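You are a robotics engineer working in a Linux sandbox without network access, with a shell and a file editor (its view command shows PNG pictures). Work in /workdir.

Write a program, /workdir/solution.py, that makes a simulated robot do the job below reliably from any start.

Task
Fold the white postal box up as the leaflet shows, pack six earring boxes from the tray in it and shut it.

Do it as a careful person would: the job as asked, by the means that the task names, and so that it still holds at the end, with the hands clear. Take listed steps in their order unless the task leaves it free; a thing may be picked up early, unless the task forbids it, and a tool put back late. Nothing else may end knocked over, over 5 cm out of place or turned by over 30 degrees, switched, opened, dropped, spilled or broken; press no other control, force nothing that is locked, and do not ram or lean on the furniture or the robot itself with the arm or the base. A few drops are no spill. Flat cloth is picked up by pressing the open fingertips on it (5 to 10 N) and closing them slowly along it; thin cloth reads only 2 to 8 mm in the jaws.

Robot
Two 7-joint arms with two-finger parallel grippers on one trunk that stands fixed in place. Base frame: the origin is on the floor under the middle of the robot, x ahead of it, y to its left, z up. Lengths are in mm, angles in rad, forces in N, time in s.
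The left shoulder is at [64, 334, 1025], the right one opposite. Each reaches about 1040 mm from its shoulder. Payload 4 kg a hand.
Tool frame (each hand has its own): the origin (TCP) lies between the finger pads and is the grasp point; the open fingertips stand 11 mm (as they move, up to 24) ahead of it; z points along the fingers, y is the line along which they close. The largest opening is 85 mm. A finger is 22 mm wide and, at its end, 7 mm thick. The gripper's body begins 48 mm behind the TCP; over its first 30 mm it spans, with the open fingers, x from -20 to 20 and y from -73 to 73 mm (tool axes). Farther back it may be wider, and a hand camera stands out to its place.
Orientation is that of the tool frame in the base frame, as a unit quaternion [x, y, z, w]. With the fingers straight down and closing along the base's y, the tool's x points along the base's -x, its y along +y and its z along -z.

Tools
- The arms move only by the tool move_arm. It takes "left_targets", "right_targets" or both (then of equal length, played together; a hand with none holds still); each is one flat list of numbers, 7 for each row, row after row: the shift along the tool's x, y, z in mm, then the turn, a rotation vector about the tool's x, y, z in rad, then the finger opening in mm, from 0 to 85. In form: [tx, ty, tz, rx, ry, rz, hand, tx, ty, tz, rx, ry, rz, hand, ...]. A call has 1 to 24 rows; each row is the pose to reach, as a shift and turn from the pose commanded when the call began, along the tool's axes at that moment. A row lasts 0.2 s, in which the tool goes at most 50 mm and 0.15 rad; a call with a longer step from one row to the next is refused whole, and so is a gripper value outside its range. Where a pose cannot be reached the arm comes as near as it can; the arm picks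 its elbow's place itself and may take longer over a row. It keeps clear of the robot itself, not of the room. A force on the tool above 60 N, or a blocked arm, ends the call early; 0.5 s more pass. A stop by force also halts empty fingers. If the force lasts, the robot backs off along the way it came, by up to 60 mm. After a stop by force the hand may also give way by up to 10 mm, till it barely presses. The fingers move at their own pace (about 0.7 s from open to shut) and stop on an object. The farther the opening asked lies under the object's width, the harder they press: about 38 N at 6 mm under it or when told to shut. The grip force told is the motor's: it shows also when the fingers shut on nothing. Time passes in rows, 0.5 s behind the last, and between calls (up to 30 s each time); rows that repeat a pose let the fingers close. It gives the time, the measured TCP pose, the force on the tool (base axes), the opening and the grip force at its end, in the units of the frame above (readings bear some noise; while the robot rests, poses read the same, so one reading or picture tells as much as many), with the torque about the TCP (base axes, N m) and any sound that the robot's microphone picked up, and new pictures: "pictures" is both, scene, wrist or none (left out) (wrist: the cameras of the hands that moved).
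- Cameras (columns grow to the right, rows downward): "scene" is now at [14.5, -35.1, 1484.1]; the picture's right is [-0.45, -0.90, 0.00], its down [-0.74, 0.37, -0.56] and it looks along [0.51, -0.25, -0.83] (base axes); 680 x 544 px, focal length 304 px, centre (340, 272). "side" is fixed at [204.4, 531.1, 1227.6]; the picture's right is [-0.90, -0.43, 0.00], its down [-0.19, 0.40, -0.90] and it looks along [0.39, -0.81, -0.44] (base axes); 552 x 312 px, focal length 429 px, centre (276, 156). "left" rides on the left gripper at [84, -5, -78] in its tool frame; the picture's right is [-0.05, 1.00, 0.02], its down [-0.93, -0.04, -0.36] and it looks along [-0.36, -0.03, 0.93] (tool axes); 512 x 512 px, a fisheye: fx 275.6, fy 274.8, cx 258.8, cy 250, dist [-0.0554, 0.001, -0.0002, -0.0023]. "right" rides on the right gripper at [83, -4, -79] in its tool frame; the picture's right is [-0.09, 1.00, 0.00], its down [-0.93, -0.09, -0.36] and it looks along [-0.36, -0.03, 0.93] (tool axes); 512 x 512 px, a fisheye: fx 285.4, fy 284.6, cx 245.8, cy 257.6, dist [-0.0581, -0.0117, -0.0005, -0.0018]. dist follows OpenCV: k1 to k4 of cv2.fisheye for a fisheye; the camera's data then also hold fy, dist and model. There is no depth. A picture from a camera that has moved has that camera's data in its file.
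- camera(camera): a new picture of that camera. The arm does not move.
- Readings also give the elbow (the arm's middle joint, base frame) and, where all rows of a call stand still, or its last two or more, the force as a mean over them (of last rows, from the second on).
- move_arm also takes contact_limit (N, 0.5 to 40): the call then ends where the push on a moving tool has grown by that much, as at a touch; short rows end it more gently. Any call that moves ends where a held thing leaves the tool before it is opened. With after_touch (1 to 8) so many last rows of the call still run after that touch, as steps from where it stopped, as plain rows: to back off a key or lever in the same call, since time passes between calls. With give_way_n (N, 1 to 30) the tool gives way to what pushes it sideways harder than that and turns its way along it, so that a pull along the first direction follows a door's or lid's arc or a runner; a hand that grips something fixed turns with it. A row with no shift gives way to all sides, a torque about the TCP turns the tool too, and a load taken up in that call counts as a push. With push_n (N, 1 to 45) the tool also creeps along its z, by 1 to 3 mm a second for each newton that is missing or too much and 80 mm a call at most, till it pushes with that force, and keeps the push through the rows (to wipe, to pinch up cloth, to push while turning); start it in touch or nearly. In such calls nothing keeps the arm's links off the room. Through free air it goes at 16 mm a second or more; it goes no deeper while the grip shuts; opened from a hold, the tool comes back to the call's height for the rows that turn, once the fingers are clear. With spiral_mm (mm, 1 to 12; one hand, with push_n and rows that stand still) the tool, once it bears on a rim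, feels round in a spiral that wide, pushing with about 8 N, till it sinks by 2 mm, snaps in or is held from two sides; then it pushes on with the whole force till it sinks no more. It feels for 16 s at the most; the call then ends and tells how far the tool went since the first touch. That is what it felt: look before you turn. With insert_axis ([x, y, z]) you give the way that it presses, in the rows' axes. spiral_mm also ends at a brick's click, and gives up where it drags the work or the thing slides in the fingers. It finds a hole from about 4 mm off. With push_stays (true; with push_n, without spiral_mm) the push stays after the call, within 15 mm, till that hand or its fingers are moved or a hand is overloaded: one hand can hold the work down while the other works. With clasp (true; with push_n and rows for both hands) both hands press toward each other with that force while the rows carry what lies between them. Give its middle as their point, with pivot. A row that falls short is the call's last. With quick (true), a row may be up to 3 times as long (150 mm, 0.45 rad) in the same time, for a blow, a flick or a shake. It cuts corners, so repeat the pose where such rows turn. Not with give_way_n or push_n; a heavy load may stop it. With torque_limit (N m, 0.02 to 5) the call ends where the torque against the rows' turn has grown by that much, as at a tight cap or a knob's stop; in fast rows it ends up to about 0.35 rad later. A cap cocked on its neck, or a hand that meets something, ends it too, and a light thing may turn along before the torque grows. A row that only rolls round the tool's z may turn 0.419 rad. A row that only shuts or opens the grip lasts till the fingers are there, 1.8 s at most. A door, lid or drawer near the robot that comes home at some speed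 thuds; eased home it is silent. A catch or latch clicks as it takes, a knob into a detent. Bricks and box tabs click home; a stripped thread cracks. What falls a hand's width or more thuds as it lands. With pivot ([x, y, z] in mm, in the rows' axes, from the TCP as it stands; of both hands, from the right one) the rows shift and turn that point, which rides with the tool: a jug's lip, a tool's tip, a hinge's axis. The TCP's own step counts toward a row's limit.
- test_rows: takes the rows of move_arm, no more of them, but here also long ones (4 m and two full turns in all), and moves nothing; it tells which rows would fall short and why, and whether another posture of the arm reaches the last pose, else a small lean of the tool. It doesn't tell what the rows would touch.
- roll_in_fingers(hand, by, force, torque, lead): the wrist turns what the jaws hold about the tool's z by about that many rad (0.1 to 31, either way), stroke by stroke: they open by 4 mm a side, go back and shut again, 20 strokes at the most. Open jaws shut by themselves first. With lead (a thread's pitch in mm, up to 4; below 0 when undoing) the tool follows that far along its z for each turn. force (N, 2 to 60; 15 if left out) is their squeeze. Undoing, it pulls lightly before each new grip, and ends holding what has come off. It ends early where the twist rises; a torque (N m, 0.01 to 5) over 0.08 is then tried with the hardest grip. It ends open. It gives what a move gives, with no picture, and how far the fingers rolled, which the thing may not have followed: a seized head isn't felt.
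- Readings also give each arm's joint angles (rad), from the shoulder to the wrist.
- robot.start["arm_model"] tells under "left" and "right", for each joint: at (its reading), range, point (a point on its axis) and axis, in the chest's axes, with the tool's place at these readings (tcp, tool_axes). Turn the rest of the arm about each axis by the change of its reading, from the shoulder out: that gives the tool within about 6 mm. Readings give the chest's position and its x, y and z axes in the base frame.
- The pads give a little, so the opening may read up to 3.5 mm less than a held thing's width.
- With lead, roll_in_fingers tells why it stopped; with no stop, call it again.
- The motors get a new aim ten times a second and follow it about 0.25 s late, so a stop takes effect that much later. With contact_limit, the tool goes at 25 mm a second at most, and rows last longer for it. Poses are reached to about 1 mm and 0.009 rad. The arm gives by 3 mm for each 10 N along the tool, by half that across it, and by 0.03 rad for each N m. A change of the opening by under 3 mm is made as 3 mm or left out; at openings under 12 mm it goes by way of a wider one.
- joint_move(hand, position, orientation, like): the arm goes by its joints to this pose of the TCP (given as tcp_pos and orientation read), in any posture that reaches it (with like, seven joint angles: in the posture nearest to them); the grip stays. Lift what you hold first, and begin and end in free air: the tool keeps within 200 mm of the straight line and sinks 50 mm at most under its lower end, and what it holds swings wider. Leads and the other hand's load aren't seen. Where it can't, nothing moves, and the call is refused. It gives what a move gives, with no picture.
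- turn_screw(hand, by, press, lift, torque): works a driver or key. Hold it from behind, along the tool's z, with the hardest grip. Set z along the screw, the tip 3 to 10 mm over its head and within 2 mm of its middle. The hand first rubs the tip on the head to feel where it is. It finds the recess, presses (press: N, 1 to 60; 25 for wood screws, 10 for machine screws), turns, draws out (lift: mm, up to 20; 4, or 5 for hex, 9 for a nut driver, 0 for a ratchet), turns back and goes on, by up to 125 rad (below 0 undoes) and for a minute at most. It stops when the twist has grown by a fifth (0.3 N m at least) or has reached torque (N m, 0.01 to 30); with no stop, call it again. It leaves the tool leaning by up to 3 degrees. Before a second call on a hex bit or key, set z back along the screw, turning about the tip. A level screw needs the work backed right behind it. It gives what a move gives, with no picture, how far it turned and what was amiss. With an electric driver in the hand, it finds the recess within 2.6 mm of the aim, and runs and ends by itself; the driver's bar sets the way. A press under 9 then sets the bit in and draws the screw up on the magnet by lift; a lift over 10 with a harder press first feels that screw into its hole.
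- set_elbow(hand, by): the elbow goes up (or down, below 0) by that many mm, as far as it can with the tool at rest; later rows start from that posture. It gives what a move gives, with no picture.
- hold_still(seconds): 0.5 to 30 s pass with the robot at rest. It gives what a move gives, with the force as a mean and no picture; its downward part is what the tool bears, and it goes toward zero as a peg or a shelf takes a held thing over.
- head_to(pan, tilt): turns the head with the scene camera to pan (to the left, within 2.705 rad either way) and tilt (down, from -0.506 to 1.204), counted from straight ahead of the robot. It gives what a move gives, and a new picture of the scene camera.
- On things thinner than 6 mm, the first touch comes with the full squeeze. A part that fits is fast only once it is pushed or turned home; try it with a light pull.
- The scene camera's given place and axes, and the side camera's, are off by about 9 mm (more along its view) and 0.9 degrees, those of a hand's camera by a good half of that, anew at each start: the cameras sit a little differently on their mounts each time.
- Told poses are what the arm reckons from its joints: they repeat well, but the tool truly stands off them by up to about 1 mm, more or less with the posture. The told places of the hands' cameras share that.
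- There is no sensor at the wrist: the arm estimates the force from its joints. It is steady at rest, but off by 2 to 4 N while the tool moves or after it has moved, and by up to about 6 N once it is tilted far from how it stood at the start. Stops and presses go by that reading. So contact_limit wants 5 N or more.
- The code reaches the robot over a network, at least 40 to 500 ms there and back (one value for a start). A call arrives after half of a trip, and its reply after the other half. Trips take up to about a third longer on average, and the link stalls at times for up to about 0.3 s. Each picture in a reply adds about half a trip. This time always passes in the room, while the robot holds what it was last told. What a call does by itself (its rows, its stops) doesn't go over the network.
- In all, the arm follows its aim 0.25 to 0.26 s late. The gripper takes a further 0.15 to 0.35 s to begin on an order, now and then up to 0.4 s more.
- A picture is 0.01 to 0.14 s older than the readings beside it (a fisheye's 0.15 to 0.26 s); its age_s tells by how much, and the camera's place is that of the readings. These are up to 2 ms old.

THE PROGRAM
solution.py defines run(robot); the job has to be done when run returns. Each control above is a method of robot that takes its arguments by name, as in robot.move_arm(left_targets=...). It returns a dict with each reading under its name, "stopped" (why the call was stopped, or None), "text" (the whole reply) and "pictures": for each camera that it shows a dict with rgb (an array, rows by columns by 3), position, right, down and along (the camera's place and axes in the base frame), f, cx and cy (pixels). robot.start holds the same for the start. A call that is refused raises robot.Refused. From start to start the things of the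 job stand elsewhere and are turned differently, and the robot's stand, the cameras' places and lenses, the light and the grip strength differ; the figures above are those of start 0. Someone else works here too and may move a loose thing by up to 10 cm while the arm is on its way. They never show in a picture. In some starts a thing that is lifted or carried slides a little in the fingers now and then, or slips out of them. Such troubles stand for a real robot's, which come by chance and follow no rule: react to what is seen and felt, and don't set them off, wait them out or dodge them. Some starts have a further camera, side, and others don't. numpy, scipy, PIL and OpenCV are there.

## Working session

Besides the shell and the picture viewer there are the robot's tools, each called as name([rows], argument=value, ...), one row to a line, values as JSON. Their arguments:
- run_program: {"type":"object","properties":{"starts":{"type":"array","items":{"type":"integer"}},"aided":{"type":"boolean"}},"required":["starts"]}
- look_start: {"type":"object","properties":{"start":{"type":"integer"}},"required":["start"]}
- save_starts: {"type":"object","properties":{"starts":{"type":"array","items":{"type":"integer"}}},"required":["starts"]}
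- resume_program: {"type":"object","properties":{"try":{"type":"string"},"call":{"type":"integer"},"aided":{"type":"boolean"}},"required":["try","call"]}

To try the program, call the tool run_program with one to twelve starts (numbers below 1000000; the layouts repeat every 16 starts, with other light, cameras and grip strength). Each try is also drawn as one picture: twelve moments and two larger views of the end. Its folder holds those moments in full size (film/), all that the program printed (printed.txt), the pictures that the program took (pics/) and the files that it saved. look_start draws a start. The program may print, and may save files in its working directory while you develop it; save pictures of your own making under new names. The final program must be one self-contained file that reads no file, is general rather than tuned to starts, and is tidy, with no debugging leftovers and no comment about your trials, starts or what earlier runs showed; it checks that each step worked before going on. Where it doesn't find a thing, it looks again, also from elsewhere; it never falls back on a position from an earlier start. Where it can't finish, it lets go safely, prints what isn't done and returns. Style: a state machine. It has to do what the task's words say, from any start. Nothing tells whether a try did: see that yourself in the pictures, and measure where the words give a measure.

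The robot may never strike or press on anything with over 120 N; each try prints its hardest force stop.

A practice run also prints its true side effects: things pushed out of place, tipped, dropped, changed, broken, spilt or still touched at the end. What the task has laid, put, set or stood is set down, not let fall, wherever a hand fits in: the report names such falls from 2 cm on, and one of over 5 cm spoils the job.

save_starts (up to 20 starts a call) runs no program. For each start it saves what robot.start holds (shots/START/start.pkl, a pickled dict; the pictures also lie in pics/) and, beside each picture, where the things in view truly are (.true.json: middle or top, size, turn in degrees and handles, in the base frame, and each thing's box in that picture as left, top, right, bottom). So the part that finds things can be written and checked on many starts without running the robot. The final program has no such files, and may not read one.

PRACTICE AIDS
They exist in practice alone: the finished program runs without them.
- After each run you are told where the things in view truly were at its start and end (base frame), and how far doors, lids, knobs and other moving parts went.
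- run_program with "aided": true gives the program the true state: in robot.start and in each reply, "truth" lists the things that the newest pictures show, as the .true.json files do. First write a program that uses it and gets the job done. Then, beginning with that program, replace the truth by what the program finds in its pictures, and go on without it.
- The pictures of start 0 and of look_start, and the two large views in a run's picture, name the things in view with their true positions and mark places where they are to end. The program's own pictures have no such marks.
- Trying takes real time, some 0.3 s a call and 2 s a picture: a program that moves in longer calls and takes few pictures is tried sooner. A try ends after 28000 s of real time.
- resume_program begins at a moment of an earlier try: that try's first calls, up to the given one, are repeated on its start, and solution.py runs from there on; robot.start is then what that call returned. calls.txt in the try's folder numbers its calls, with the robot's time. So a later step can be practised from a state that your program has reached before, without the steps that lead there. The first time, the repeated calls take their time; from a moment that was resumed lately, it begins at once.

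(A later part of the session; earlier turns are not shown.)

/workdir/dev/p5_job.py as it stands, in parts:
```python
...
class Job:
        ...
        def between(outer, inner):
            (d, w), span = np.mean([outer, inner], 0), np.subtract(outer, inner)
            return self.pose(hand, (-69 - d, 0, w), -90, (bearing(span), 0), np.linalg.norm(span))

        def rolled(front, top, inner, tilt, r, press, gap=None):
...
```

```bash
cd /workdir/dev && sed -n 420,810p p5_job.py
```

```text
            self.whites[view.name] = np.median(tint(rgb)[seen], 0)
        self.note('calibrated', share=share)
        return 'fold_first_side'

    def fold_first_side(self):
        self.map_table()
        place = [self.box[name] for name in PLACE]
        self.first = min(HANDS, key=lambda side: self.table.crowding(place, SIDES[side].spots()).max()
                         + min(self.side_strain(side, hand) for hand in HANDS) - self.box[side + ' side'])
        self.fold_side(self.first)
        return 'fold_second_side'

    def fold_second_side(self):
        self.make_room(FRONT.spots()[:6] + SIDES[OTHER[self.first]].spots())
        self.fold_side(OTHER[self.first])
        return 'fold_front_ears'

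    def fold_front_ears(self):
        self.make_room(FRONT.spots()[:6])
        self.aside('right')
        self.hold('left', (50, 0), 0)
        for side in HANDS:
            self.fold_ear('right', side, 'front')
            self.right_side('right', side)
        self.check_ears('right', 'front')
        return 'raise_front'

    def raise_front(self):
        self.make_room(FRONT.spots()[:6])
        self.aside('right')
        self.hold('left', (50, 0), 0)
        self.lift('right', FRONT)
        way = [(75, 78.5, 2, -10), (88, 62, 2), (88, 62, 2), (70, 78.5, 0, -20), (45, 78.5, -15, -10)]
        self.arms.move('right', self.against('right', FRONT, [FRONT.behind(*point) for point in way]), step=7)
        self.note('front', 'right')
        self.expect({'front': 42})
        self.inspect('right', {'front': (0, 70), 'inner': (0, 60), **both('side', (70, 105))}, (-70, 0))
        self.require('front', 28, 100)
        return 'roll_front'

    def roll_front(self):
        """One finger backs the front wall while the other draws the inner wall over the ears and down."""
        arms, hand = self.arms, 'right'

        def between(outer, inner):
            (d, w), span = np.mean([outer, inner], 0), np.subtract(outer, inner)
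            return self.pose(hand, (-69 - d, 0, w), -90, (bearing(span), 0), np.linalg.norm(span))

        def rolled(front, top, inner, tilt, r, press, gap=None):
            if self.box['top'] > top:  # already creased
                top, tilt, r = self.box['top'], 30, 26
            inner = max(inner, self.box['inner'])
            point = front_chain(front, top, inner, r, CARD / 2 - press)
            if 180 - front - top - inner > tilt:
                point = point + 7 * toward(-tilt)
            return between(point + (gap or (2.5 - point[0]) / cos(tilt)) * toward(-tilt), point)

        def follow(*way):
            for pose in way:
                arms.move(hand, [pose] * 4, step=5)
                self.note('rolling', hand, gap=pose[6])

        self.aside(hand)
        self.hold('left', (50, 0), 0)
        if self.failures[self.state]:
            for side in HANDS:
                self.right_side(hand, side)
        self.reach(hand, rolled(self.box['front'], 0, 0, 30, 36, -14, 38))
        follow(rolled(60, 6, 4, 36, 31, 0, 38), rolled(78, 10, 6, 44, 30, 0, 38), rolled(91, 14, 8, 50, 30, 0, 38),
               rolled(90, 40, 10, 38, 30, 2, 38), rolled(83, 72, 10, 28, 23, 2, 38), rolled(85, 95, 12, 20, 23, 2))
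        self.note('half rolled', hand)
        if arms.gap(hand) > 40:
            raise Trouble('the finger has slid off the inner wall')
        self.expect({'top': 50})
        if arms.give(hand)[2] > 9:
            raise Trouble('the inner wall is caught')
        if self.failures[self.state] == 0 and FORCE: raise Trouble('forced')  # dev
        follow(rolled(88, 94, 35, 15, 24, 2), rolled(91, 95, 50, 8, 27, 2), between((2.5, -2), (-23, -2)))
        self.expect({'inner': 35})
        if self.failures[self.state] == 1 and FORCE: raise Trouble('forced')  # dev
        follow(between((2, 2), (-17, 2)), between((3, 5), (-11, 5)), between((4, 5), (-5, 5)))
        arms.grip(hand, 0)
        self.note('rolled', hand, force=arms.reply['right_grip_force'])
        if not 7 < arms.gap(hand) < 14:
            raise Trouble('the inner wall has not come over')
        arms.grip(hand, 30)
        self.expect({'front': 90, 'top': 90, 'inner': 90, 'left front ear': 90, 'right front ear': 90})
        return 'lock_front'

    def lock_front(self):
        """Press the rolled wall down till both its tabs have clicked into the floor."""
        arms, hand = self.arms, 'right'
        self.rise('left')
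        for v in (0, 50, -50):
            self.reach(hand, self.pose(hand, (-64, v, 50), -90), height=70)
            arms.move(hand, self.pose(hand, (-64, v, 29), -90), step=2)
            self.note('locked', hand, clicks=arms.clicks)
            if arms.clicks >= 2:
                break
        self.inspect(hand, {'front': (40, 100)}, (-30, 0))
        self.require('front', 78, 100)
        if arms.clicks < 2:
            raise Trouble('the tabs have not clicked home')
        self.expect({'front': 90})
        return 'fold_back_ears'

    def fold_back_ears(self):
        self.make_room(LID_SPOTS)
        self.aside('left')
        self.hold('right', (-25, 0), 180)
        for side in HANDS:
            self.fold_ear('left', side, 'back')
        self.check_ears('left', 'back')
        return 'raise_back'

    def raise_back(self):
        """The right hand tilts the box, so that the left gets under the lid's end and folds the back wall up by it."""
        arms, most = self.arms, 30

        def tilted(point, tilt):
            return turn(Z, tilt)[:2, :2] @ np.add(point, (70.5, 0)) + (-70.5, tilt / 8)

        def holding(tilt):
            u, w = tilted((-66, 12), tilt)
            return self.pose('right', (u, 0, w), -90, (-tilt, 0))

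        def under(tilt, back, lean, off=0):
            end = tilted(np.add((69, CARD / 2), 195 * toward(back) + CARD / 2 * toward(back - 90)), tilt)
            return self.corner('left', end - 16 * toward(90 - lean) + off * toward(-lean), lean, 40)

        self.make_room(LID_SPOTS)
        self.pinch('right', (-66, 0, 12), -90, 3 * CARD)
        back = max(0, self.box['back'])
        most = max(0, most - back)
        self.reach('left', under(most, back, 30, 30))
        arms.move('right', [holding(tilt) for tilt in np.linspace(0, most, 6)], swing=3)
        arms.move('left', under(most, back, 30, 4), step=10)
        self.note('tilted', 'right', 'left')
        shares = np.linspace(0.125, 1, 8)
        arms.together({'right': [holding(most * (1 - k)) for k in shares],
                       'left': [under(most * (1 - k), back + (46 - back) * k, 30 - 8 * k) for k in shares]}, swing=2.3)
        self.note('level', 'right', 'left')
        arms.move('left', [under(0, angle, 20) for angle in (55, 65, 75, 85, 95, 103)], step=12)
        self.note('back top', 'right', 'left')
        arms.wait(2)
        arms.move('left', [under(0, angle, 20) for angle in (90, 75, 60, 45, 38)] + [under(0, 38, 20, 20)], step=20)
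        arms.grip('right', 34)
        self.expect({'back': 42})
        self.inspect_lid('left', {'lid': (-5, 30)})
        self.require('back', 30, 70)
        return 'fold_far_wing'

    def fold_far_wing(self):
        self.fold_wing('right')
        return 'fold_near_wing'

    def fold_near_wing(self):
        self.fold_wing('left')
        return 'fold_tuck'

    def fold_tuck(self):
        """Bend the lid's flap square only, so that it keeps the spring that holds the lid shut."""
        def holding(lowered, tuck, gap=0, off=0):
            box = self.box.changed({'back': self.box['back'] - lowered, 'tuck': tuck})
            angle = box['back'] + box['lid'] + max(tuck, 15)
            return self.pose('left', box.local(box.point('tuck', 241 + off, 0)), -90, (90 - angle, 0), gap)

        self.set_upright()
        self.make_room(LID_SPOTS)
        self.aside('right')
        arms, tuck = self.arms, self.box['tuck']
        self.reach('left', holding(0, tuck, 40, 45), look=True)
        arms.move('left', holding(0, tuck, 40), step=15)
        arms.grip('left', 0)
        self.note('tuck held', 'left')
        if arms.gap('left') < CARD / 3:
            raise Trouble('the flap is not between the fingers')
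        arms.move('left', [holding(18 * k, tuck + (92 - tuck) * k) for k in np.linspace(0.1, 1, 10)], swing=4)
        self.note('tuck top', 'left')
        arms.wait(10)
        arms.move('left', [holding(18 * k, 55 + 37 * k) for k in (0.75, 0.5, 0.25, 0)], swing=4)
        arms.grip('left', 30)
        self.expect({'tuck': 55})
        self.inspect_lid('left', {'tuck': (0, 100)})
        self.require('tuck', 42, 90)
        return 'pick_case'

    def pick_case(self):
        """Count the packed cases; while some are missing, take up one that lies astray or one from the tray."""
        arms, hand = self.arms, 'right'
        self.set_upright()
        view = self.inspect(hand, {})
        cases = self.cases_in(view, self.box.at(0, 0), 130)
        inside = [case for case in cases if self.in_box(case)]
        berths = np.array([self.box.at(*berth[:2])[:2] for berth in BERTHS])
        wanted = [case for case in inside if np.linalg.norm(berths - case[:2], axis=1).min() > 8]
        free = [berth for berth, at in zip(BERTHS, berths) if clearance(at[None], inside) > -10]
        self.note('count', inside=[np.r_[self.box.local([*c[:2], 0])[:2], wrap(c[2] - self.box['yaw'], 45)].round().tolist() for c in inside])
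        if len(inside) > self.packed:
            self.packed = len(inside)
            self.failures.clear()
        if not free:
            return 'shut_lid'
        if not wanted:
            view, cases = self.find_source()
            wanted = cases
        grip = self.easiest(view, wanted, cases)
        others = [case for case in cases + inside if np.linalg.norm(case[:2] - grip[:2]) > 1]
        self.berth = max(free, key=lambda berth: min(21, clearance(self.box.at(*berth[:2])[None, :2], others)))
        top = self.box['z'] + TRAY_FLOOR + CASE_HEIGHT
        self.reach(hand, np.r_[grip[:2], top + 45, grip[2], 0, 0, CASE_SIDE + 11])
        case, misfit = fit_case(self.view(hand), self.whites[hand], top, grip, others)
        self.note('case', grip=grip, case=case, misfit=misfit)
        if misfit > 0.3 or np.linalg.norm(case[:2] - grip[:2]) > 8:
            raise Trouble('the earring box has moved')
        grip += np.r_[case[:2] - grip[:2], wrap(case[2] - grip[2], 45)] / 2
        arms.settle(hand, np.r_[grip[:2], top + 6, grip[2], 0, 0, CASE_SIDE + 11])
        ground = arms.touch_down(hand, self.box['z'] - 5)
        self.note('ground', hand)
        if ground > top - 5:
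            raise Trouble('the fingers do not get beside the earring box')
        for z in (ground + 1.5, self.box['z'] + TRAY_RIM + 1.5):  # the lower grip may take in the tray's rim
            arms.move(hand, changed(arms.aim[hand], z=z))
            arms.grip(hand, CASE_SIDE - 3.5)
            self.note('gripped', hand, force=arms.reply['right_grip_force'])
            if self.holds_case():
                self.taken = arms.aim[hand], max(1.5, z - self.box['z'] - TRAY_FLOOR)
                return 'place_case'
            arms.grip(hand, CASE_SIDE + 11)
        raise Trouble('the earring box is not between the fingers')

    def find_source(self):
        """A view of the cases that are still to be packed, and their places."""
        for pan, tilt in ((None, None), *HEAD_VIEWS):
            if pan is not None:
                self.aside(*HANDS)
                self.robot.head_to(pan=pan, tilt=tilt)
                cases = [case for case in self.cases_in(self.view('scene'), self.box.at(-150, 0), 400) if not self.in_box(case)]
                self.source = min(cases, key=lambda case: np.abs(cases - case)[:, :2].sum(), default=None)
            if self.source is not None:
                view = self.look_down('right', np.r_[self.source[:2], self.box['z']], 290)
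                cases = [case for case in self.cases_in(view, self.source, 170) if not self.in_box(case)]
                if cases:
                    self.source = np.mean(cases, 0)
                    return view, cases
        raise Trouble('no earring box is in sight')

    def place_case(self):
        arms, hand = self.arms, 'right'

        def above():
            return self.pose(hand, (*self.berth[:2], CARRY + self.taken[1]), self.berth[2], gap=arms.aim[hand][6])

        arms.move(hand, changed(arms.aim[hand], z=above()[2]), step=15)
        arms.move(hand, above(), step=30)
        self.note('carried', hand, force=arms.reply['right_grip_force'])
        if not self.holds_case():
            raise Trouble('the earring box has slipped out')
        self.confirm(hand)
        arms.settle(hand, above())
        self.set_down(above())
        return 'pick_case'

    def shut_lid(self):
        """The left hand swings the lid over while the right holds the box, then guides the flap in behind the front wall."""
        arms, on_lid = self.arms, self.on_lid

        def holding(v, gap, off=0):
            return self.pose('right', (-22 - off * sin(45), v, 29 + off * cos(45)), 0, (-45, 0), gap)

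        def at_tuck(*points):
            return [self.corner('right', np.array(point), -3, 50) for point in points]

        self.make_room(LID_SPOTS)
        self.inspect_lid('right', {'lid': (-5, 80)})
        v = min((91.5, -91.5), key=lambda v: arms.strain('right', holding(v, 0)))
        self.reach('right', holding(v, 25, 60), look=True)
        arms.move('right', holding(v, 25), step=15)
        arms.grip('right', 0)
        self.note('side held', 'right')
        if not 0.3 * CARD < arms.gap('right') < 2 * CARD:
            raise Trouble('the wall is not between the fingers')
        arms.shift('right', -3 * Z)
        back, rise = self.box['back'], self.box.lid_rise()
        behind = on_lid(back, rise, 122, 20, 20)
        self.reach('left', behind + np.r_[20 * toward(self.box['yaw']), np.zeros(5)])
        way = [(65, 110, 112, 25), (90, 80, 110), (90, 60, 100), (90, 42, 98)]
        arms.move('left', [behind] + [on_lid(*point) for point in way if point[1] < rise], step=8)
        self.note('half', 'left', 'right')
        arms.grip('right', 20)
        arms.glide({'right': holding(v, 20, 70)})
        arms.move('right', at_tuck((-130, 90), (-100, 56)), step=20)
        for u in (-55.5, -53, -50.5):
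            arms.move('left', on_lid(90, 19), step=5)
            self.note('low', 'left', 'right')
            arms.move('right', at_tuck((-80, 56), (-72, 52), (-65, 47), (u, 43.5)), step=4)
            self.note('pushed', 'left', 'right')
            arms.move('left', [on_lid(90, rise) for rise in (13, 9, 5)], step=3)
            self.note('in', 'left', 'right')
            if arms.give('left')[2] < 6.5:
                break
        else:
            raise Trouble('the flap does not go in')
        arms.move('right', at_tuck((-85, 50)), step=5)
        arms.move('left', [on_lid(90, 0), on_lid(90, 0, off=-1)], step=3)
        self.note('shut', 'left', 'right')
        self.expect(SHUT)
        return 'check_lid'

    def check_lid(self):
        """See that the lid stays down with the hands clear; press it home once more if it is just ajar."""
        self.aside(*HANDS)
        self.arms.wait(10)
        if self.cases_show():
            raise Trouble('the lid has sprung open')
        self.inspect('right', {'lid': (30, 100)}, (0, -60))
        rise = self.box.lid_rise()
        if rise < 6:
            return 'done'
        if rise < 15:
            self.reach('left', self.on_lid(90, 25), look=True)
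            self.arms.move('left', self.on_lid(90, 0, off=-1), step=3)
        raise Trouble(f'the lid stands open by {rise:.0f} degrees')

    def let_go(self):
        """Put down what is held, and draw both hands back."""
        arms = self.arms
        if self.taken and self.holds_case():
            self.set_down(self.taken[0])
        self.taken = None
        for hand in sorted(HANDS, key=arms.gap, reverse=True):
            arms.aim[hand] = arms.measured(hand)
            if self.box and arms.aim[hand][2] < self.clear() - 5:
                if arms.reply[hand + '_grip_force'] > 5 and arms.gap(hand) > 1:
                    arms.grip(hand, min(85, arms.gap(hand) + 15))
                arms.shift(hand, -50 * arms.tool(hand)[1][:, 2], step=10)
        arms.aside(*HANDS, z=self.clear() if self.box else 0)

    def recover(self):
        """Find the box anew, and go back to the step that failed."""
        self.let_go()
        shutting = self.failed in ('shut_lid', 'check_lid')
        shapes = self.box.stances()
        if shutting:
            shapes = [self.box.changed(shape) for shape in (SPRUNG if self.cases_show() else [SHUT])]
        free = {**PLACE, **{name: 4 for name in ('front', 'back', 'lid') if 0 < shapes[0][name] < 80}}
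        self.find_box(shapes, self.box['yaw'] + np.arange(-48, 49, 4), free, 0.35)
        if shutting:
            return 'check_lid' if self.box.lid_rise() < 15 else 'shut_lid'
        if self.failed == 'lock_front' and self.box['front'] < 78:
            self.expect({'top': 50, 'inner': 45})
            return 'roll_front'
        if self.failed in ('pick_case', 'place_case'):
            self.make_room(LID_SPOTS)
            return 'pick_case'
        return self.failed

    def note(self, *a, **k):
        pass

    def run(self):
        while self.state != 'done':
            self.note('STATE', name=self.state)
            try:
                self.state = getattr(self, self.state)()
            except (Trouble, self.robot.Refused) as trouble:
                print(f'{self.state}: {trouble}')
                self.note('TROUBLE', text=str(trouble))
                if self.state != 'recover':
                    self.failed = self.state
                self.failures[self.failed] += 1
                if self.failures[self.failed] == TRIES:
                    return self.give_up()
                self.state = 'recover' if self.table else 'find_blank'
        self.note('STATE', name=self.state)
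        print('The box is folded, packed with six earring boxes and shut.')

    def give_up(self):
        try:
            self.let_go()
        except (Trouble, self.robot.Refused) as trouble:
            print(f'The hands may not be clear: {trouble}')
        left = STEPS[STEPS.index(self.failed):]
        print(f'Not done: {", ".join(left).replace("_", " ")}. {self.packed} of six earring boxes are packed.')


def run(robot):
    Job(robot).run()
```

```bash
cd /workdir/dev && cat p0_head.py p1_model.py p4_arms.py d_wrap.py
```

```text
"""Fold a postal box from its flat blank, pack six earring boxes in it and shut it.

Lengths are in mm, angles in degrees and forces in N.
"""
import collections
import contextlib
import dataclasses
import math

import cv2
import numpy as np
from scipy import linalg, ndimage, optimize
from scipy.spatial.transform import Rotation

HANDS = ('left', 'right')
OTHER = {'left': 'right', 'right': 'left'}
SIGN = {'left': 1, 'right': -1}
X, Y, Z = np.eye(3)


class Trouble(Exception):
    """A step has not worked."""


def sin(angle):
    return math.sin(math.radians(angle))


def cos(angle):
    return math.cos(math.radians(angle))


def toward(angle):
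    return np.array([cos(angle), sin(angle)])


def bearing(v):
    return math.degrees(math.atan2(v[1], v[0]))


def wrap(angle, half=180.):
    return (angle + half) % (2 * half) - half


def unit(v):
    return np.asarray(v, float) / np.linalg.norm(v)


def turn(axis, angle):
    return Rotation.from_rotvec(np.radians(angle) * np.asarray(axis, float)).as_matrix()


# ---------------------------------------------------------------- the box
# Box axes: u from the floor's middle toward the lid, v to the left, w up from the table.

CARD = 3.0


def mirrored(half):
    return half + [(u, -v) for u, v in reversed(half)]


def blank_panels():
    """name: (parent, point on the crease, crease axis, outline on the flat blank)."""
    panels = {
        'floor': (None, None, None, mirrored([(-69, 91.5), (69, 91.5)])),
        'front': ('floor', (-69, 0), Y, mirrored([(-106, 92.7), (-69, 92.7)])),
        'top': ('front', (-106, 0), Y, mirrored([(-112, 88.5), (-106, 88.5)])),
        'inner': ('top', (-112, 0), Y, mirrored([(-148.2, 33.5), (-150, 35), (-150, 65.5), (-148.2, 67),
                                                 (-148.2, 86), (-112, 88.5)])),
        'back': ('floor', (69, 0), -Y, mirrored([(69, 92.7), (106, 92.7)])),
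        'lid': ('back', (106, 0), -Y, mirrored([(106, 88), (235, 88)])),
        'tuck': ('lid', (235, 0), -Y, mirrored([(235, 82), (264, 71.3)])),
    }
    for hand, s in zip(HANDS, (1, -1)):
        def sided(points):
            return [(u, s * v) for u, v in points[::s]]
        panels[hand + ' side'] = ('floor', (0, s * 91.5), s * X,
                                  sided([(-66, 91.5), (-66, 128.5), (66, 128.5), (66, 91.5)]))
        panels[hand + ' front ear'] = (hand + ' side', (-66, 0), Y,
                                       sided([(-113, 94.8), (-113, 117), (-92, 127), (-66, 127), (-66, 94.8)]))
        panels[hand + ' back ear'] = (hand + ' side', (66, 0), -Y,
                                      sided([(66, 94.8), (66, 127), (90, 127), (110, 117), (110, 94.8)]))
        panels[hand + ' wing'] = ('lid', (0, s * 88), s * X,
                                  sided([(113, 88), (114, 95), (122, 105), (144, 116.7), (217, 116.7), (228, 88)]))
    return {k: (p, c, a, np.array(o, float)) for k, (p, c, a, o) in panels.items()}


PANELS = blank_panels()
SLOTS = [np.array([(-65.3, s * 32), (-65.3, s * 68.5), (-61.2, s * 68.5), (-61.2, s * 32)][::-s], float) for s in (1, -1)]


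def within(outline, points):
    """Which of the 2-D points lie inside the outline."""
    a, b = outline, np.roll(outline, -1, 0)
    x, y = points[..., 0, None], points[..., 1, None]
    cross = (a[:, 1] > y) != (b[:, 1] > y)
    at = a[:, 0] + (y - a[:, 1]) * (b[:, 0] - a[:, 0]) / np.where(a[:, 1] == b[:, 1], 1, b[:, 1] - a[:, 1])
    return (cross & (x < at)).sum(-1) % 2 == 1


def outline_samples(spacing=4.):
    """Points along each panel's cut edges and creases: name -> (points, outward normals, is a cut edge)."""
    samples = {}
    for name, (_, _, _, outline) in PANELS.items():
        points, normals = [], []
        for ring in [outline] + (SLOTS if name == 'floor' else []):
            for a, b in zip(ring, np.roll(ring, -1, 0)):
                length = np.linalg.norm(b - a)
                if length > 6:
                    along = (b - a) / length
                    for t in np.linspace(3, length - 3, max(1, round((length - 6) / spacing) + 1)):
                        points.append(a + t * along)
                        normals.append([-along[1], along[0]])
        points, normals = np.array(points), np.array(normals)
        joined = np.zeros(len(points), bool)
        for other, (_, _, _, ring) in PANELS.items():
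            if other != name:
                joined |= within(ring, points + 0.5 * normals)
        samples[name] = points, normals, ~joined
    return samples


SAMPLES = outline_samples()


class Box:
    """Where the box is (x, y, z of the table, yaw of u, whether it is tipped back on its lid) and how far each crease is folded."""

    def __init__(self, **values):
        self.values = dict.fromkeys(['x', 'y', 'z', 'yaw', 'on lid'] + list(PANELS)[1:], 0.)
        self.values.update(values)

    def __getitem__(self, name):
        return self.values[name]

    def changed(self, changes):
        return Box(**{**self.values, **changes})

    def stances(self):
        """The ways in which it can stand as it is folded."""
        return [self] + [self.changed({'on lid': 1 - self['on lid']})] * int(20 < self['back'] < 70)

    def walls(self, play):
        return {name: play for name in ('left side', 'right side', 'back') if self[name]}

    def lid_rise(self):
        return 180 - self['back'] - self['lid']

    def at(self, u, v, w=0.):
        return np.array([self['x'], self['y'], self['z']]) + turn(Z, self['yaw']) @ [u, v, w]

    def local(self, point):
        return turn(Z, -self['yaw']) @ (np.asarray(point) - self.at(0, 0))

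    def frames(self):
        """name -> (R, t), which take a point of the flat blank's middle plane to the base frame."""
        frames, tip = {}, self['on lid'] * self['back']
        for name, (parent, crease, axis, _) in PANELS.items():
            if parent is None:
                (R, t), crease, axis, angle = (turn(Z, self['yaw']), self.at(0, 0, CARD / 2)), (69, 0), Y, tip
            else:
                (R, t), angle = frames[parent], self[name]
            fold, pivot = turn(axis, angle), np.array([*crease, 0.])
            frames[name] = R @ fold, t + R @ (pivot - fold @ pivot)
        return frames

    def point(self, name, u, v, off=0.):
        R, t = self.frames()[name]
        return R @ [u, v, off] + t

    def height(self):
        return max((PANELS[name][3] @ R[2, :2] + t[2]).max() for name, (R, t) in self.frames().items()) - self['z']

    def footprint(self):
        """Points (u, v) under the cut edges."""
        frames = self.changed({'x': 0, 'y': 0, 'yaw': 0}).frames()
        return np.vstack([points[cut][::4] @ frames[name][0][:2, :2].T + frames[name][1][:2]
                          for name, (points, _, cut) in SAMPLES.items()])

    def hits(self, eye, points, skip=None):
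        """For each point, the share of the way from the eye to it at which the ray first meets card."""
        first = np.full(len(points), np.inf)
        for name, (R, t) in self.frames().items():
            if name == skip:
                continue
            e, p = (eye - t) @ R, (points - t) @ R
            for face in (-CARD / 2, CARD / 2):
                share = (face - e[2]) / np.where(p[:, 2] == e[2], 1e-9, p[:, 2] - e[2])
                met = (share > 0) & within(PANELS[name][3], e[:2] + share[:, None] * (p[:, :2] - e[:2]))
                first = np.where(met, np.minimum(first, share), first)
        return first


# ---------------------------------------------------------------- the arms
# A hand's pose is [x, y, z, azimuth, lean x, lean y, gap]: the point midway between the finger ends, the way
# that the hand's camera stands out, how far the hand leans toward x and y, and the opening.

AT_EASE = [0.4, 0.15, 0.7, 1.8, -0.1, 1.3, -0.8]  # joint angles of an arm that stands aside


def attitude(azimuth, lean_x, lean_y):
    return turn([-lean_y, lean_x, 0], 1.) @ turn(Z, azimuth) @ np.diag([1., -1., -1.])


def tool_frame(pose):
    R = attitude(*pose[3:6])
    return pose[:3] - R[:, 2] * finger_reach(pose[6]), R


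def changed(pose, **values):
    pose = np.array(pose, float)
    for name, value in values.items():
        pose[{'z': 2, 'azimuth': 3, 'lean': slice(4, 6), 'gap': 6}[name]] = value
    return pose


class Arms:
    def __init__(self, robot):
        self.robot, self.reply, self.clicks = robot, robot.start, 0
        self.shoulder, self.aim = {}, {}
        for hand in HANDS:
            joint = np.array(robot.start['arm_model'][hand]['point'][1]) @ np.array(self.reply['chest axes'])
            self.shoulder[hand] = joint + self.reply['chest position']
            roll = SIGN[hand] * math.degrees(self.reply[hand + '_joint angles'][6])
            azimuth = self.outward(hand, self.reply[hand + '_tcp_pos']) - roll
            self.aim[hand] = changed(np.zeros(7), azimuth=azimuth, gap=np.clip(self.gap(hand), 0, 85))
            self.aim[hand] = self.measured(hand)

    def outward(self, hand, point):
        """The azimuth in the middle of the wrist's range."""
        return bearing(np.asarray(point)[:2] - self.shoulder[hand][:2])

    def azimuth(self, hand, point, wanted):
        middle = self.outward(hand, point)
        return middle + wrap(wanted - middle)

    def strain(self, hand, pose):
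        """How far the pose lies beyond what the arm reaches with ease."""
        wrist = pose[:3] - 330 * attitude(*pose[3:6])[:, 2]
        distance = np.linalg.norm(wrist - self.shoulder[hand])
        return max(0, abs(pose[3] - self.outward(hand, pose)) - 150) + max(0, distance - 680, 290 - distance)

    def gap(self, hand):
        return self.reply[hand + '_finger_gap']

    def force(self, hand):
        return np.array(self.reply[hand + '_ft_force'], float)

    def tool(self, hand):
        return np.array(self.reply[hand + '_tcp_pos']), Rotation.from_quat(self.reply[hand + '_orientation']).as_matrix()

    def measured(self, hand):
        (tcp, R), (azimuth, gap) = self.tool(hand), self.aim[hand][[3, 6]]
        lean = math.degrees(math.atan2(np.hypot(*R[:2, 2]), -R[2, 2])) * toward(bearing(-R[:, 2]))
        azimuth += wrap(bearing(turn([lean[1], -lean[0], 0], 1.) @ R[:, 0]) - azimuth)
        return np.r_[tcp + R[:, 2] * finger_reach(gap), azimuth, lean, gap]

    def give(self, hand):
        """How far the hand is held off its aim; the arm is springy, so this shows even a light push."""
        return (self.measured(hand) - self.aim[hand])[:3]

    def take(self, reply):
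        self.reply = {**self.reply, **reply}
        self.clicks += sum(line.count('click') for line in reply['text'].split('\n') if line.startswith('heard'))

    def wait(self, seconds):
        self.take(self.robot.hold_still(seconds=seconds))

    def play(self, rows, **options):
        """One call of move_arm through these poses; tells why it stopped, if it did."""
        for hand, poses in rows.items():
            origin, axes = tool_frame(self.aim[hand])
            options[hand + '_targets'] = [
                float(value) for pose, (tcp, R) in zip(poses, map(tool_frame, poses))
                for value in (*(tcp - origin) @ axes, *Rotation.from_matrix(axes.T @ R).as_rotvec(), pose[6])]
        self.take(self.robot.move_arm(pictures='none', **options))
        for hand, poses in rows.items():
            self.aim[hand] = poses[-1]
            if self.reply['stopped'] or 'push_n' in options or np.linalg.norm(self.give(hand)) > 15:
                self.aim[hand] = self.measured(hand)
        return self.reply['stopped']

    def together(self, ways, step=45., swing=8., **options):
        """Move the hands through their poses, by step mm and swing degrees a row at most."""
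        ways = {hand: np.vstack([self.aim[hand], way]) for hand, way in ways.items()}
        legs = {hand: np.diff(way, axis=0) for hand, way in ways.items()}
        counts = 1
        for leg in legs.values():
            turned = np.linalg.norm(leg[:, 3:6], axis=1)
            shifted = np.linalg.norm(leg[:, :3], axis=1) + 0.45 * turned + 0.2 * np.abs(leg[:, 6])
            counts = np.maximum(counts, np.ceil(np.maximum(shifted / step, turned / swing)).astype(int))
        rows = {hand: [way[i] + legs[hand][i] * (k + 1) / n for i, n in enumerate(counts) for k in range(n)]
                for hand, way in ways.items()}
        part, done = {hand: poses[:24] for hand, poses in rows.items()}, 24
        stopped = self.play(part, **options)
        if stopped and 'left the tool' in stopped:  # also told when card that a finger pushes slides off it
            behind = sum(np.linalg.norm(np.array(part[hand])[:, :6] - self.aim[hand][:6], axis=1) for hand in part)
            done = min(np.argmin(behind) + 1, counts.sum() - 1)
        elif stopped and 'contact_limit' in options:
            return True
        elif stopped:
            raise Trouble(stopped)
        return done < counts.sum() and self.together({hand: rows[hand][done:] for hand in rows}, step, swing, **options)

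    def move(self, hand, way, **options):
        return self.together({hand: way}, **options)

    def shift(self, hand, by, **options):
        return self.move(hand, self.aim[hand] + np.r_[by, 0, 0, 0, 0], **options)

    def grip(self, hand, gap):
        self.move(hand, [changed(self.aim[hand], gap=gap)] * 4)

    def glide(self, ways):
        """A move in free air, after which the hands are where they are aimed."""
        for _ in range(2):
            self.together(ways)
            self.aim.update({hand: self.measured(hand) for hand in ways})
            ends = {hand: np.atleast_2d(way)[-1] for hand, way in ways.items()}
            ways = {hand: end for hand, end in ends.items() if np.linalg.norm(self.aim[hand] - end) > 15}
            if not ways:
                return
        raise Trouble('a hand does not get to its place')

    def rise(self, hand, z):
        if self.aim[hand][2] < z - 5:
            self.glide({hand: changed(self.aim[hand], z=z)})

    def over(self, hand, pose, z):
        """Go up to the height z, then across to above the pose; the wrist turns well away from the other hand."""
        here, there = (changed(p, z=max(z, p[2])) for p in (self.aim[hand], pose))
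        way = [here, there]
        if abs(here[3] - there[3]) > 30:
            s = SIGN[hand]
            clear = s * self.aim[OTHER[hand]][1] + 250
            way[1:1] = [np.r_[max(p[0], 430), s * clear, p[2:]] for p in (here, there) if s * p[1] < clear]
        self.glide({hand: way})

    def aside(self, *hands, z):
        """Go up to the height z, then out of the way."""
        ways = {hand: [changed(self.aim[hand], z=max(z, self.aim[hand][2])),
                       np.r_[self.shoulder[hand] + (350, 50 * SIGN[hand], 0), 60 * SIGN[hand], 0, 0, 85]] for hand in hands}
        ways = {hand: way for hand, way in ways.items() if np.linalg.norm(way[1] - self.aim[hand]) > 20}
        if ways:
            self.glide(ways)
        for hand in hands:
            self.unwind(hand)

    def unwind(self, hand):
        """Bring an arm that stands aside into a posture in which its joints have room both ways."""
        if np.abs(np.subtract(self.reply[hand + '_joint angles'], AT_EASE)).max() > 1:
            tcp, R = tool_frame(self.aim[hand])
            with contextlib.suppress(self.robot.Refused):
                self.take(self.robot.joint_move(hand=hand, position=tcp.tolist(), like=AT_EASE,
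                                                orientation=Rotation.from_matrix(R).as_quat().tolist()))

    def settle(self, hand, pose, **options):
        """Go exactly to a pose that should be free."""
        self.move(hand, pose, **options)
        miss = np.linalg.norm(self.measured(hand)[:3] - pose[:3])
        if miss > 4:
            raise Trouble(f'something is in the way of the {hand} hand')
        if miss > 0.7:
            self.aim[hand] = self.measured(hand)
            self.move(hand, pose)

    def press(self, hand, force=40):
        """Press on what is just below, without pushing it sideways, and keep pressing."""
        free = self.force(hand)
        if not self.shift(hand, -20 * Z, contact_limit=6):
            raise Trouble('there is nothing to hold down')
        self.move(hand, [self.aim[hand]] * 5, push_n=force, push_stays=True)
        eased = self.aim[hand] + np.r_[(self.force(hand) - free)[:2] / 1.8, np.zeros(5)]
        self.move(hand, [eased] * 5, push_n=force, push_stays=True)

    def touch_down(self, hand, lowest):
        """Lower the hand till it meets something, and give the height of that."""
        while self.move(hand, changed(self.aim[hand], z=lowest), contact_limit=6):
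            self.shift(hand, -3 * Z)
            if self.give(hand)[2] > 1.5:
                return self.measured(hand)[2]
        raise Trouble('the hand meets nothing where the box was seen')




# ================= development wrapper
import zlib, pickle, time as _time, traceback
np.set_printoptions(suppress=True, precision=1, linewidth=250)
SHORT = {'front wall': 'front', 'wall top': 'top', 'inner wall': 'inner', 'back wall': 'back', 'lid flap': 'tuck', 'left lid wing': 'left wing', 'right lid wing': 'right wing'}
ABBR = lambda k: k if ' ' not in k else ''.join(w[0] for w in k.split())
def log(*a):
    with open('log.txt', 'a') as f: print(*a, file=f)
def fmt(v):
    if isinstance(v, (float, np.floating)): return f'{v:.2f}' if abs(v) < 2 else f'{v:.1f}'
    if isinstance(v, dict): return '{' + ' '.join(f'{ABBR(k)}={fmt(x)}' for k, x in v.items()) + '}'
    return str(v)
class Counting:
    def __init__(s, robot): s.r, s.n, s.q = robot, 0, {}
    def __getattr__(s, name):
        f = getattr(s.r, name)
        if name in ('start', 'Refused'): return f
        def call(**k):
            s.n += 1
            r = f(**k)
            extra = [l[:170] for l in r['text'].split('\n') if not l.startswith(('time', 'left_', 'right_', 'chest', 'head', 'left joints', 'right joints', 'picture', 'Picture')) and 'changed by as much' not in l and 'stops so far' not in l and name != 'camera']
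            if name == 'joint_move': log(f'  #{s.n} unwind', k['hand'], s.q.get(k['hand']), np.array(r[k['hand'] + '_joint angles']), np.array(r[k['hand'] + '_tcp_pos']) - k['position'])
            for h in HANDS:
                if h + '_joint angles' in r:
                    s.q[h] = q = np.array(r[h + '_joint angles'])
                    m = np.minimum([3.05, 2.2, 3.05, 2.53, 3.05, 2.04, 3.05] - np.abs(q), [9, 9, 9, q[3], 9, 9, 9])
                    if m.min() < 0.15 and name == 'move_arm': log(f'  #{s.n} limit', h, q)
            if extra: log(f'  #{s.n} note:', extra)
            return r
        return call
def true_box(reply):
    T = {}
    for t in reply.get('truth', []):
        if t['name'] == 'white postal box': T.update(x=t['centre'][0], y=t['centre'][1], z=t['foot_top_z'][0], yaw=t['yaw'] + 90, tip=t['tilt'])
        elif 'now' in t and t['name'].startswith('white'): T[SHORT.get(t['name'][17:], t['name'][17:])] = t['now']
    return T
class DevJob(Job):
    def __init__(s, robot):
        super().__init__(Counting(robot))
        s.seen = {}
    def view(s, camera):
        v = super().view(camera)
        if KEEP:
            pic = dict(v.data); pic['rgb'] = cv2.imencode('.png', np.asarray(pic['rgb']))[1]
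            with open('views.pkl', 'ab') as f:
                pickle.dump(dict(n=s.robot.n, name=camera, pic=pic, hands=v.hands, mount=v.mount, box=s.box and s.box.values, truth=s.arms.reply.get('truth'), state=getattr(s, 'state', '')), f)
        return v
    def note(s, tag, *hands, **k):
        A = s.arms
        t = f'#{s.robot.n} t={A.reply["time"]:.0f} {tag} ' + ' '.join(f'{a}={fmt(b)}' for a, b in k.items())
        for h in hands:
            t += f' | {h[0]} {s.box.local(A.measured(h)[:3])} e={A.give(h)} f={A.force(h)} g={A.gap(h)}'
        if tag == 'STATE': t += ' Q ' + ' '.join(str(np.array(A.reply[h + '_joint angles'])) for h in HANDS)
        T = true_box(A.reply)
        if 'x' in T and s.box and not hands:
            c = s.box.point('floor', 0, 0)
            t += f' ERR {c[0] - T["x"]:.1f},{c[1] - T["y"]:.1f},{wrap(s.box["yaw"] - T["yaw"]):.1f}'
        new = {a: b for a, b in T.items() if abs(b - s.seen.get(a, 0)) > 0.9}
        s.seen.update(new)
        log(t + (' || ' + fmt(new) if new else ''))
        if tag == 'TROUBLE':
            log('   at', [(f.name, f.lineno) for f in traceback.extract_tb(__import__('sys').exc_info()[2])][1:])
            s.nt = getattr(s, 'nt', 0) + 1
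            if s.nt > MAXT: raise SystemExit
        if tag in PEEK: s.view(PEEK[tag]); s.note('peek')
        if tag == 'STATE':
            with open('states.txt', 'a') as f:
                print(s.robot.n, k['name'], pickle.dumps({a: (b.values if isinstance(b, Box) else b) for a, b in vars(s).items() if a not in ('robot', 'arms', 'seen', 'table')} | {'edge': s.table and s.table.edge, 'space': s.table and zlib.compress(pickle.dumps(s.table.space.astype(np.int16)))} | {'aim': A.aim, 'clicks': A.clicks}).hex(), file=f)
            if k['name'] == STOP: raise SystemExit
def run(robot):
    job = DevJob(robot)
    try:
        if RESUME:
            rec = RESUME[min(RESUME, key=lambda t: abs(t - robot.start['time']))]; job.robot.n = rec[2]
            d = pickle.loads(bytes.fromhex(rec[1]))
            job.arms.aim = d.pop('aim'); job.box = Box(**d.pop('box'))
            job.table = Table.__new__(Table); job.table.edge = d.pop('edge'); sp = d.pop('space'); job.table.space = sp and pickle.loads(zlib.decompress(sp)).astype(float)
            d.pop('table', None); job.arms.clicks = d.pop('clicks', 0)
            vars(job).update(d)
            job.state = rec[0]; job.run()
        else:
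            job.run()
    except SystemExit:
        pass
    except Exception:
        log('FAIL', traceback.format_exc().strip().split('\n')[-1], [(f.name, f.lineno) for f in traceback.extract_tb(__import__('sys').exc_info()[2])][2:])
```

```bash
cd /workdir/dev && cat lg.sh; ls ../runs | tail -8; for r in ../runs/070*; do echo == $r; grep -E "rolling|rolled|TROUBLE|locked" $r/log.txt | cut -c1-200; done
```

```text
#!/bin/bash
# lg.sh RUNPREFIX [grep pattern] [width] [from call] [to call]
cd /workdir/runs
for d in $(ls -d $1 $1_* 2>/dev/null | sort -V); do echo "== $d"; awk -v a=${4:-0} -v b=${5:-99999} '{if (match($0,/#[0-9]+/)) n=substr($0,RSTART+1,RLENGTH-1)+0; if (n>=a && n<=b) print}' $d/log.txt | grep -E "${2:-.}" | sed -E 's/ t=[0-9]+//; s/\.0\b//g; s/\[ +/[/g; s/ +/ /g; s/\. /  /g; s/\.\]/]/g; s/ +/ /g' | cut -c1-${3:-170}; done
063_start127
064_start23
065_start127
066_start23
067_start127
068_start23
069_start23
070_start127
== ../runs/070_start127
#206 t=434 rolling gap=38.0 | r [-122.9    0.2   52.8] e=[-0.2  0.1  0.5] f=[-0.1 -0.9  1.3] g=37.6 || {y=25.0 front=63.4}
#207 t=436 rolling gap=38.0 | r [-95.1   0.5  55.5] e=[-0.5 -0.1 -0.1] f=[ 0.  -1.2  1.4] g=37.6 || {inner=3.4 top=4.4 front=82.0}
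#208 t=439 rolling gap=38.0 | r [-74.2   0.4  53. ] e=[-0.3 -1.1  0.4] f=[-1.  -3.9  3. ] g=38.0 || {inner=8.4 top=10.8 front=91.0 rfe=95.6}
#209 t=441 rolling gap=38.0 | r [-62.9   0.5  47.1] e=[-0.5 -0.6  1.1] f=[-0.5 -2.5  5.1] g=38.4 || {top=36.7 inner=12.4 lfe=108.2 rfe=108.1}
#210 t=442 rolling gap=38.0 | r [-60.9   0.3  39.8] e=[-0.4  1.6  2.5] f=[-1.6 -0.6  7.1] g=38.8 || {top=58.4 lfe=106.3 rfe=106.1}
#212 t=447 rolling gap=29.4 | r [-57.1  -0.3  28.7] e=[0.3 0.6 0.7] f=[-0.7  1.1  5.8] g=30.8 || {top=93.4 inner=7.7 lfe=96.0 rfe=95.9}
#212 t=447 half rolled  | r [-57.1  -0.3  28.7] e=[0.3 0.6 0.7] f=[-0.7  1.1  5.8] g=30.8
#212 t=447 TROUBLE text=forced ERR -0.4,1.8,-0.6
#241 t=495 rolling gap=38.0 | r [-99.    0.4  51.2] e=[-0.4 -0.3  0.7] f=[-0.4  0.9  0.9] g=38.0 || {yaw=94.0 top=52.2 front=59.8}
#242 t=498 rolling gap=38.0 | r [-79.4   0.2  49.7] e=[-0.1 -0.8  0.6] f=[-0.7 -0.9  2.5] g=38.0 || {top=58.1 front=74.7}
#243 t=499 rolling gap=38.0 | r [-65.5   0.6  44.4] e=[-0.6 -0.8  0.5] f=[-0.2 -0.4  2.7] g=38.0 || {top=63.2 inner=2.2 front=85.5}
#244 t=502 rolling gap=38.0 | r [-58.6   0.6  46. ] e=[-0.6 -0.5  0.6] f=[0.7 0.1 3. ] g=38.0 || {top=64.2 front=86.4}
#245 t=504 rolling gap=38.0 | r [-62.6   1.2  38. ] e=[-1.1 -0.2  0.7] f=[-0.9  1.8  4.2] g=38.4 || {top=83.8 inner=5.5 front=77.2}
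#246 t=506 rolling gap=29.4 | r [-57.7   1.3  29.4] e=[-1.3 -0.1  1.4] f=[-0.3  0.9  4.9] g=30.0 || {top=94.6 inner=7.7 front=88.7 lfe=100.6 rfe=95.5}
#246 t=506 half rolled  | r [-57.7   1.3  29.4] e=[-1.3 -0.1  1.4] f=[-0.3  0.9  4.9] g=30.0
#247 t=507 rolling gap=27.0 | r [-58.3   1.   26.9] e=[-1.   0.1  6.9] f=[-3.9 -1.8 14.9] g=28.4 || {inner=17.0 lfe=98.3 rfe=94.3}
#249 t=511 rolling gap=24.0 | r [-59.6  -0.3  14.9] e=[ 0.3 -0.   1.4] f=[-1.4 -0.6  6. ] g=25.2 || {top=98.0 inner=44.8 front=87.8 lfe=90.5 rfe=90.1}
#250 t=513 rolling gap=25.5 | r [-59.2  -0.7   2.8] e=[ 0.8 -0.4  4.8] f=[-1.7 -3.3 12.5] g=26.4 || {inner=53.8}
#250 t=513 TROUBLE text=forced ERR -0.9,0.8,0.4
#279 t=565 rolling gap=38.0 | r [-87.3   0.2  42.1] e=[-0.2  0.2 -0.2] f=[ 0.4 -0.1  1.8] g=38.0 || {top=63.9 front=56.0}
#280 t=567 rolling gap=38.0 | r [-64.5  -0.6  41.4] e=[ 0.6  0.6 -0.6] f=[ 0.4 -1.4 -0.1] g=38.4 || {inner=28.1 front=73.1}
#281 t=569 rolling gap=38.0 | r [-55.5  -0.8  35.7] e=[ 0.9 -1.1 -0.3] f=[ 0.6 -3.6  4. ] g=38.8 || {top=59.6 front=87.7}
#282 t=571 rolling gap=38.0 | r [-55.5  -0.4  34.9] e=[ 0.4 -0.6  0.2] f=[ 0.7 -2.4  4.3] g=38.8 || {top=61.0}
#283 t=572 rolling gap=38.0 | r [-61.8  -0.3  27.3] e=[ 0.3  0.5 -0. ] f=[-1.2  0.2  2.4] g=38.0 || {top=79.8 inner=33.5 front=75.8}
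#284 t=575 rolling gap=25.4 | r [-61.3  -0.5  22.8] e=[ 0.6 -1.7  2.3] f=[-0.6 -4.1  8.3] g=29.2 || {top=68.0 inner=63.0 front=79.8}
#284 t=575 half rolled  | r [-61.3  -0.5  22.8] e=[ 0.6 -1.7  2.3] f=[-0.6 -4.1  8.3] g=29.2
#285 t=576 rolling gap=27.0 | r [-59.3  -0.7  20.8] e=[ 0.8 -0.8  0.9] f=[ 0.  -3.4  4.2] g=28.4 || {top=81.3 inner=49.4 front=86.8}
#286 t=578 rolling gap=24.0 | r [-60.   -1.2  14.9] e=[ 1.2 -0.3  1.4] f=[-0.1 -1.8  4.7] g=25.2 || {top=93.5 front=89.2}
#287 t=580 rolling gap=25.5 | r [-56.5   0.1   1.9] e=[-0.3  2.2  3.9] f=[-3.1  1.1  9.1] g=35.6 || {inner=57.8 front=86.4 top=74.5}
#288 t=581 rolling gap=19.0 | r [-57.3  -0.    1.7] e=[-0.3  4.2 -0.3] f=[-1.   4.5  1.7] g=35.2 || {inner=61.1 front=85.4 top=72.7}
#289 t=583 rolling gap=14.0 | r [-58.9  -0.    3.5] e=[-0.4  6.1 -1.5] f=[-0.5  8.3 -1.3] g=34.8 || {tip=1 inner=65.8 front=82.8 top=71.1 back=1.00 rfe=89.0}
#290 t=584 rolling gap=9.0 | r [-59.8  -0.1   3.4] e=[-0.6  8.7 -1.6] f=[ 0.  13.4 -3.1] g=34.4 || {y=22.0 inner=70.9 top=67.1}
#291 t=586 rolled force=18.6 | r [-61.1   0.2   3.9] e=[-0.8  7.4 -1.1] f=[-0.1 10.5 -2.4] g=33.2 || {inner=78.8 top=60.8}
#291 t=586 TROUBLE text=the inner wall has not come over ERR -1.0,3.1,0.3
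#321 t=638 rolling gap=38.0 | r [-87.5   0.3  42.2] e=[-0.3 -0.  -0.1] f=[-0.1  0.1  1.8] g=37.6 || {y=20.0}
#322 t=641 rolling gap=38.0 | r [-65.6  -0.1  42.2] e=[ 0.1 -0.6  0.2] f=[ 1.7 -1.2  0.5] g=38.4 || {front=71.8}
#323 t=642 rolling gap=38.0 | r [-56.2  -0.2  37. ] e=[ 0.3 -1.8  1. ] f=[ 0.6 -2.8  2.7] g=38.4 || {front=87.3}
#324 t=644 rolling gap=38.0 | r [-56.4  -0.2  35.8] e=[ 0.3 -1.4  1.2] f=[ 0.5 -2.1  2. ] g=38.4
#325 t=646 rolling gap=38.0 | r [-63.    0.2  27.5] e=[-0.2 -0.8  0.2] f=[-0.5  0.7  1.9] g=38.0 || {top=70.2 inner=46.9 front=72.2}
#326 t=648 rolling gap=25.4 | r [-62.    1.2  23.3] e=[-1.1 -2.5  2.9] f=[-2.2 -4.1 10.5] g=30.0 || {top=52.3 inner=79.2 front=77.4}
#326 t=648 half rolled  | r [-62.    1.2  23.3] e=[-1.1 -2.5  2.9] f=[-2.2 -4.1 10.5] g=30.0
#327 t=650 rolling gap=27.0 | r [-60.8   0.8  20.6] e=[-0.6 -2.4  0.6] f=[-1.1 -2.7  4.1] g=28.8 || {top=68.5 inner=67.1 front=81.9}
#329 t=653 rolling gap=24.0 | r [-60.8   0.1  13.7] e=[-0.  -1.2  0.2] f=[-1.2 -2.4  3.9] g=25.2 || {top=84.5 inner=62.5 front=86.5}
#330 t=655 rolling gap=25.5 | r [-60.3  -0.6   2.9] e=[ 0.7 -1.5  4.9] f=[-1.6 -2.7  9.9] g=25.6 || {inner=64.3 front=89.2 top=88.8}
#331 t=657 rolling gap=19.0 | r [-62.3  -0.4   3.3] e=[ 0.4 -0.7  1.3] f=[ 0.4 -1.3  2.6] g=21.2 || {inner=74.9 top=85.9}
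#332 t=660 rolling gap=14.0 | r [-64.3  -0.3   5.1] e=[0.2 0.7 0.1] f=[ 2.   3.9 -2. ] g=18.0 || {tip=1 inner=87.1 front=88.1 top=79.2}
#333 t=661 rolling gap=9.0 | r [-67.2  -0.2   4.5] e=[ 0.1  1.3 -0.5] f=[ 2.5  5.4 -2.7] g=11.6 || {tip=0 inner=105.7 front=89.4 top=70.5}
#334 t=662 rolled force=17.2 | r [-68.7  -0.1   4.2] e=[ 0.1 -0.2 -0.8] f=[ 1.9  3.  -1.7] g=9.2 || {inner=108.7 top=71.5}
#341 t=674 locked clicks=2 | r [-62.2  -0.1  38.5] e=[-0.1  1.8  9.5] f=[-2.8  1.  17. ] g=0.0 || {top=91.1 inner=87.8}
```

```bash
cd /workdir/dev && cat ed.py && python3 - <<'E'
import re
s=open('p5_job.py').read()
s=s.replace("rolled(91, 95, 50, 8, 27, 2), between((2.5, -2), (-23, -2)))","between((2.5, 11), (-23, 14.5)), between((2.5, -2), (-23, -2)))")
open('p5_job.py','w').write(s)
E
./build.py --resume 057_start127 roll_front --resume 057_start23 roll_front --stop fold_back_ears --force --nokeep --maxt 5
```

```text
def rep(f,*pairs):
    s=open(f).read()
    for a,b in zip(pairs[::2],pairs[1::2]):
        assert s.count(a)==1,(f,s.count(a),a)
        s=s.replace(a,b)
    open(f,'w').write(s)
def cut(f,a,b,new):
    s=open(f).read(); i=s.index(a); j=s.index(b,i+1) if b else len(s)
    open(f,'w').write(s[:i]+new+s[j:])
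057_start127 resume at call 194
057_start23 resume at call 170
```

resume_program(try="057_start127", call=194, aided=true)

```text
start 127: the program ran to its end; ended at 605 s after 112 calls; force stops 0; side effects: none; picture: runs/071_start127/film.png
truly, at the start (base frame, mm): white postal box middle [435.0, 22.0, 749.0], turned -40.0 degrees; earring box middle [477.0, -218.0, 760.0], turned 115.0 degrees; white postal box inside top [436.0, 23.0, 751.0], turned -40.0 degrees; earring box middle [611.0, -289.0, 760.0], turned 38.0 degrees; earring box middle [532.0, -298.0, 760.0], turned 164.0 degrees; earring box middle [467.0, -283.0, 760.0], turned -119.0 degrees; earring box middle [546.0, -224.0, 760.0], turned -74.0 degrees; earring box middle [608.0, -222.0, 760.0], turned -31.0 degrees; white postal box left side middle [350.0, 92.0, 749.0], turned to 0.0 degrees (shut 90.0, open 0.0); white postal box front wall middle [379.0, -46.0, 749.0], turned to -0.0 degrees (shut 90.0, open 0.0); white postal box left front ear middle [294.0, 24.0, 749.0], turned to 0.0 degrees (shut 90.0, open 0.0); white postal box wall top middle [365.0, -62.0, 749.0], turned to -0.0 degrees (shut 90.0, open 0.0); white postal box inner wall middle [351.0, -79.0, 749.0], turned to 0.0 degrees (shut 90.0, open 0.0); white postal box back wall middle [491.0, 90.0, 749.0], turned to -0.0 degrees (shut 90.0, open 0.0); white postal box left back ear middle [406.0, 159.0, 749.0], turned to 0.0 degrees (shut 90.0, open 0.0); white postal box right side middle [520.0, -48.0, 749.0], turned to 0.0 degrees (shut 90.0, open 0.0)
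truly, at the end (base frame, mm): white postal box middle [423.0, 22.0, 750.0], turned 4.0 degrees; earring box middle [477.0, -218.0, 760.0], turned 115.0 degrees; white postal box inside top [423.0, 24.0, 751.0], turned 4.0 degrees; earring box middle [611.0, -289.0, 760.0], turned 38.0 degrees; earring box middle [532.0, -298.0, 760.0], turned 164.0 degrees; earring box middle [467.0, -283.0, 760.0], turned -119.0 degrees; earring box middle [546.0, -224.0, 760.0], turned -74.0 degrees; earring box middle [608.0, -222.0, 760.0], turned -31.0 degrees; white postal box left side middle [332.0, 16.0, 768.0], turned to 90.2 degrees (shut 90.0, open 0.0); white postal box wall top middle [428.0, -44.0, 786.0], turned to 93.8 degrees (shut 90.0, open 0.0); white postal box left front ear middle [359.0, -48.0, 768.0], turned to 89.5 degrees (shut 90.0, open 0.0); white postal box inner wall middle [427.0, -40.0, 768.0], turned to 85.1 degrees (shut 90.0, open 0.0); white postal box front wall middle [428.0, -47.0, 768.0], turned to 89.2 degrees (shut 90.0, open 0.0); white postal box left back ear middle [313.0, 98.0, 768.0], turned to -34.7 degrees (shut 90.0, open 0.0); white postal box right front ear middle [496.0, -38.0, 768.0], turned to 89.5 degrees (shut 90.0, open 0.0); white postal box back wall middle [416.0, 110.0, 750.0], turned to -0.2 degrees (shut 90.0, open 0.0)
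truly, parts that move: white postal box left side turns from 90 (shut) to 0 (open) degrees: 0 at the start, 0 to 91.1 on the way, 90.2 at the end; white postal box front wall turns from 90 (shut) to 0 (open) degrees: -0 at the start, -0 to 91.7 on the way, 89.2 at the end; white postal box left front ear turns from 90 (shut) to 0 (open) degrees: 0 at the start, 0 to 108.3 on the way, 89.5 at the end; white postal box wall top turns from 90 (shut) to 0 (open) degrees: -0 at the start, -0 to 98.7 on the way, 93.8 at the end; white postal box inner wall turns from 90 (shut) to 0 (open) degrees: 0 at the start, 0 to 108.7 on the way, 85.1 at the end; white postal box back wall turns from 90 (shut) to 0 (open) degrees: -0 at the start, -0.2 to 0.6 on the way, -0.2 at the end; white postal box left back ear turns from 90 (shut) to 0 (open) degrees: 0 at the start, -34.7 to 0 on the way, -34.7 at the end; white postal box right side turns from 90 (shut) to 0 (open) degrees: 0 at the start, 0 to 90.9 on the way, 90.5 at the end
roll_front: forced
roll_front: forced
```

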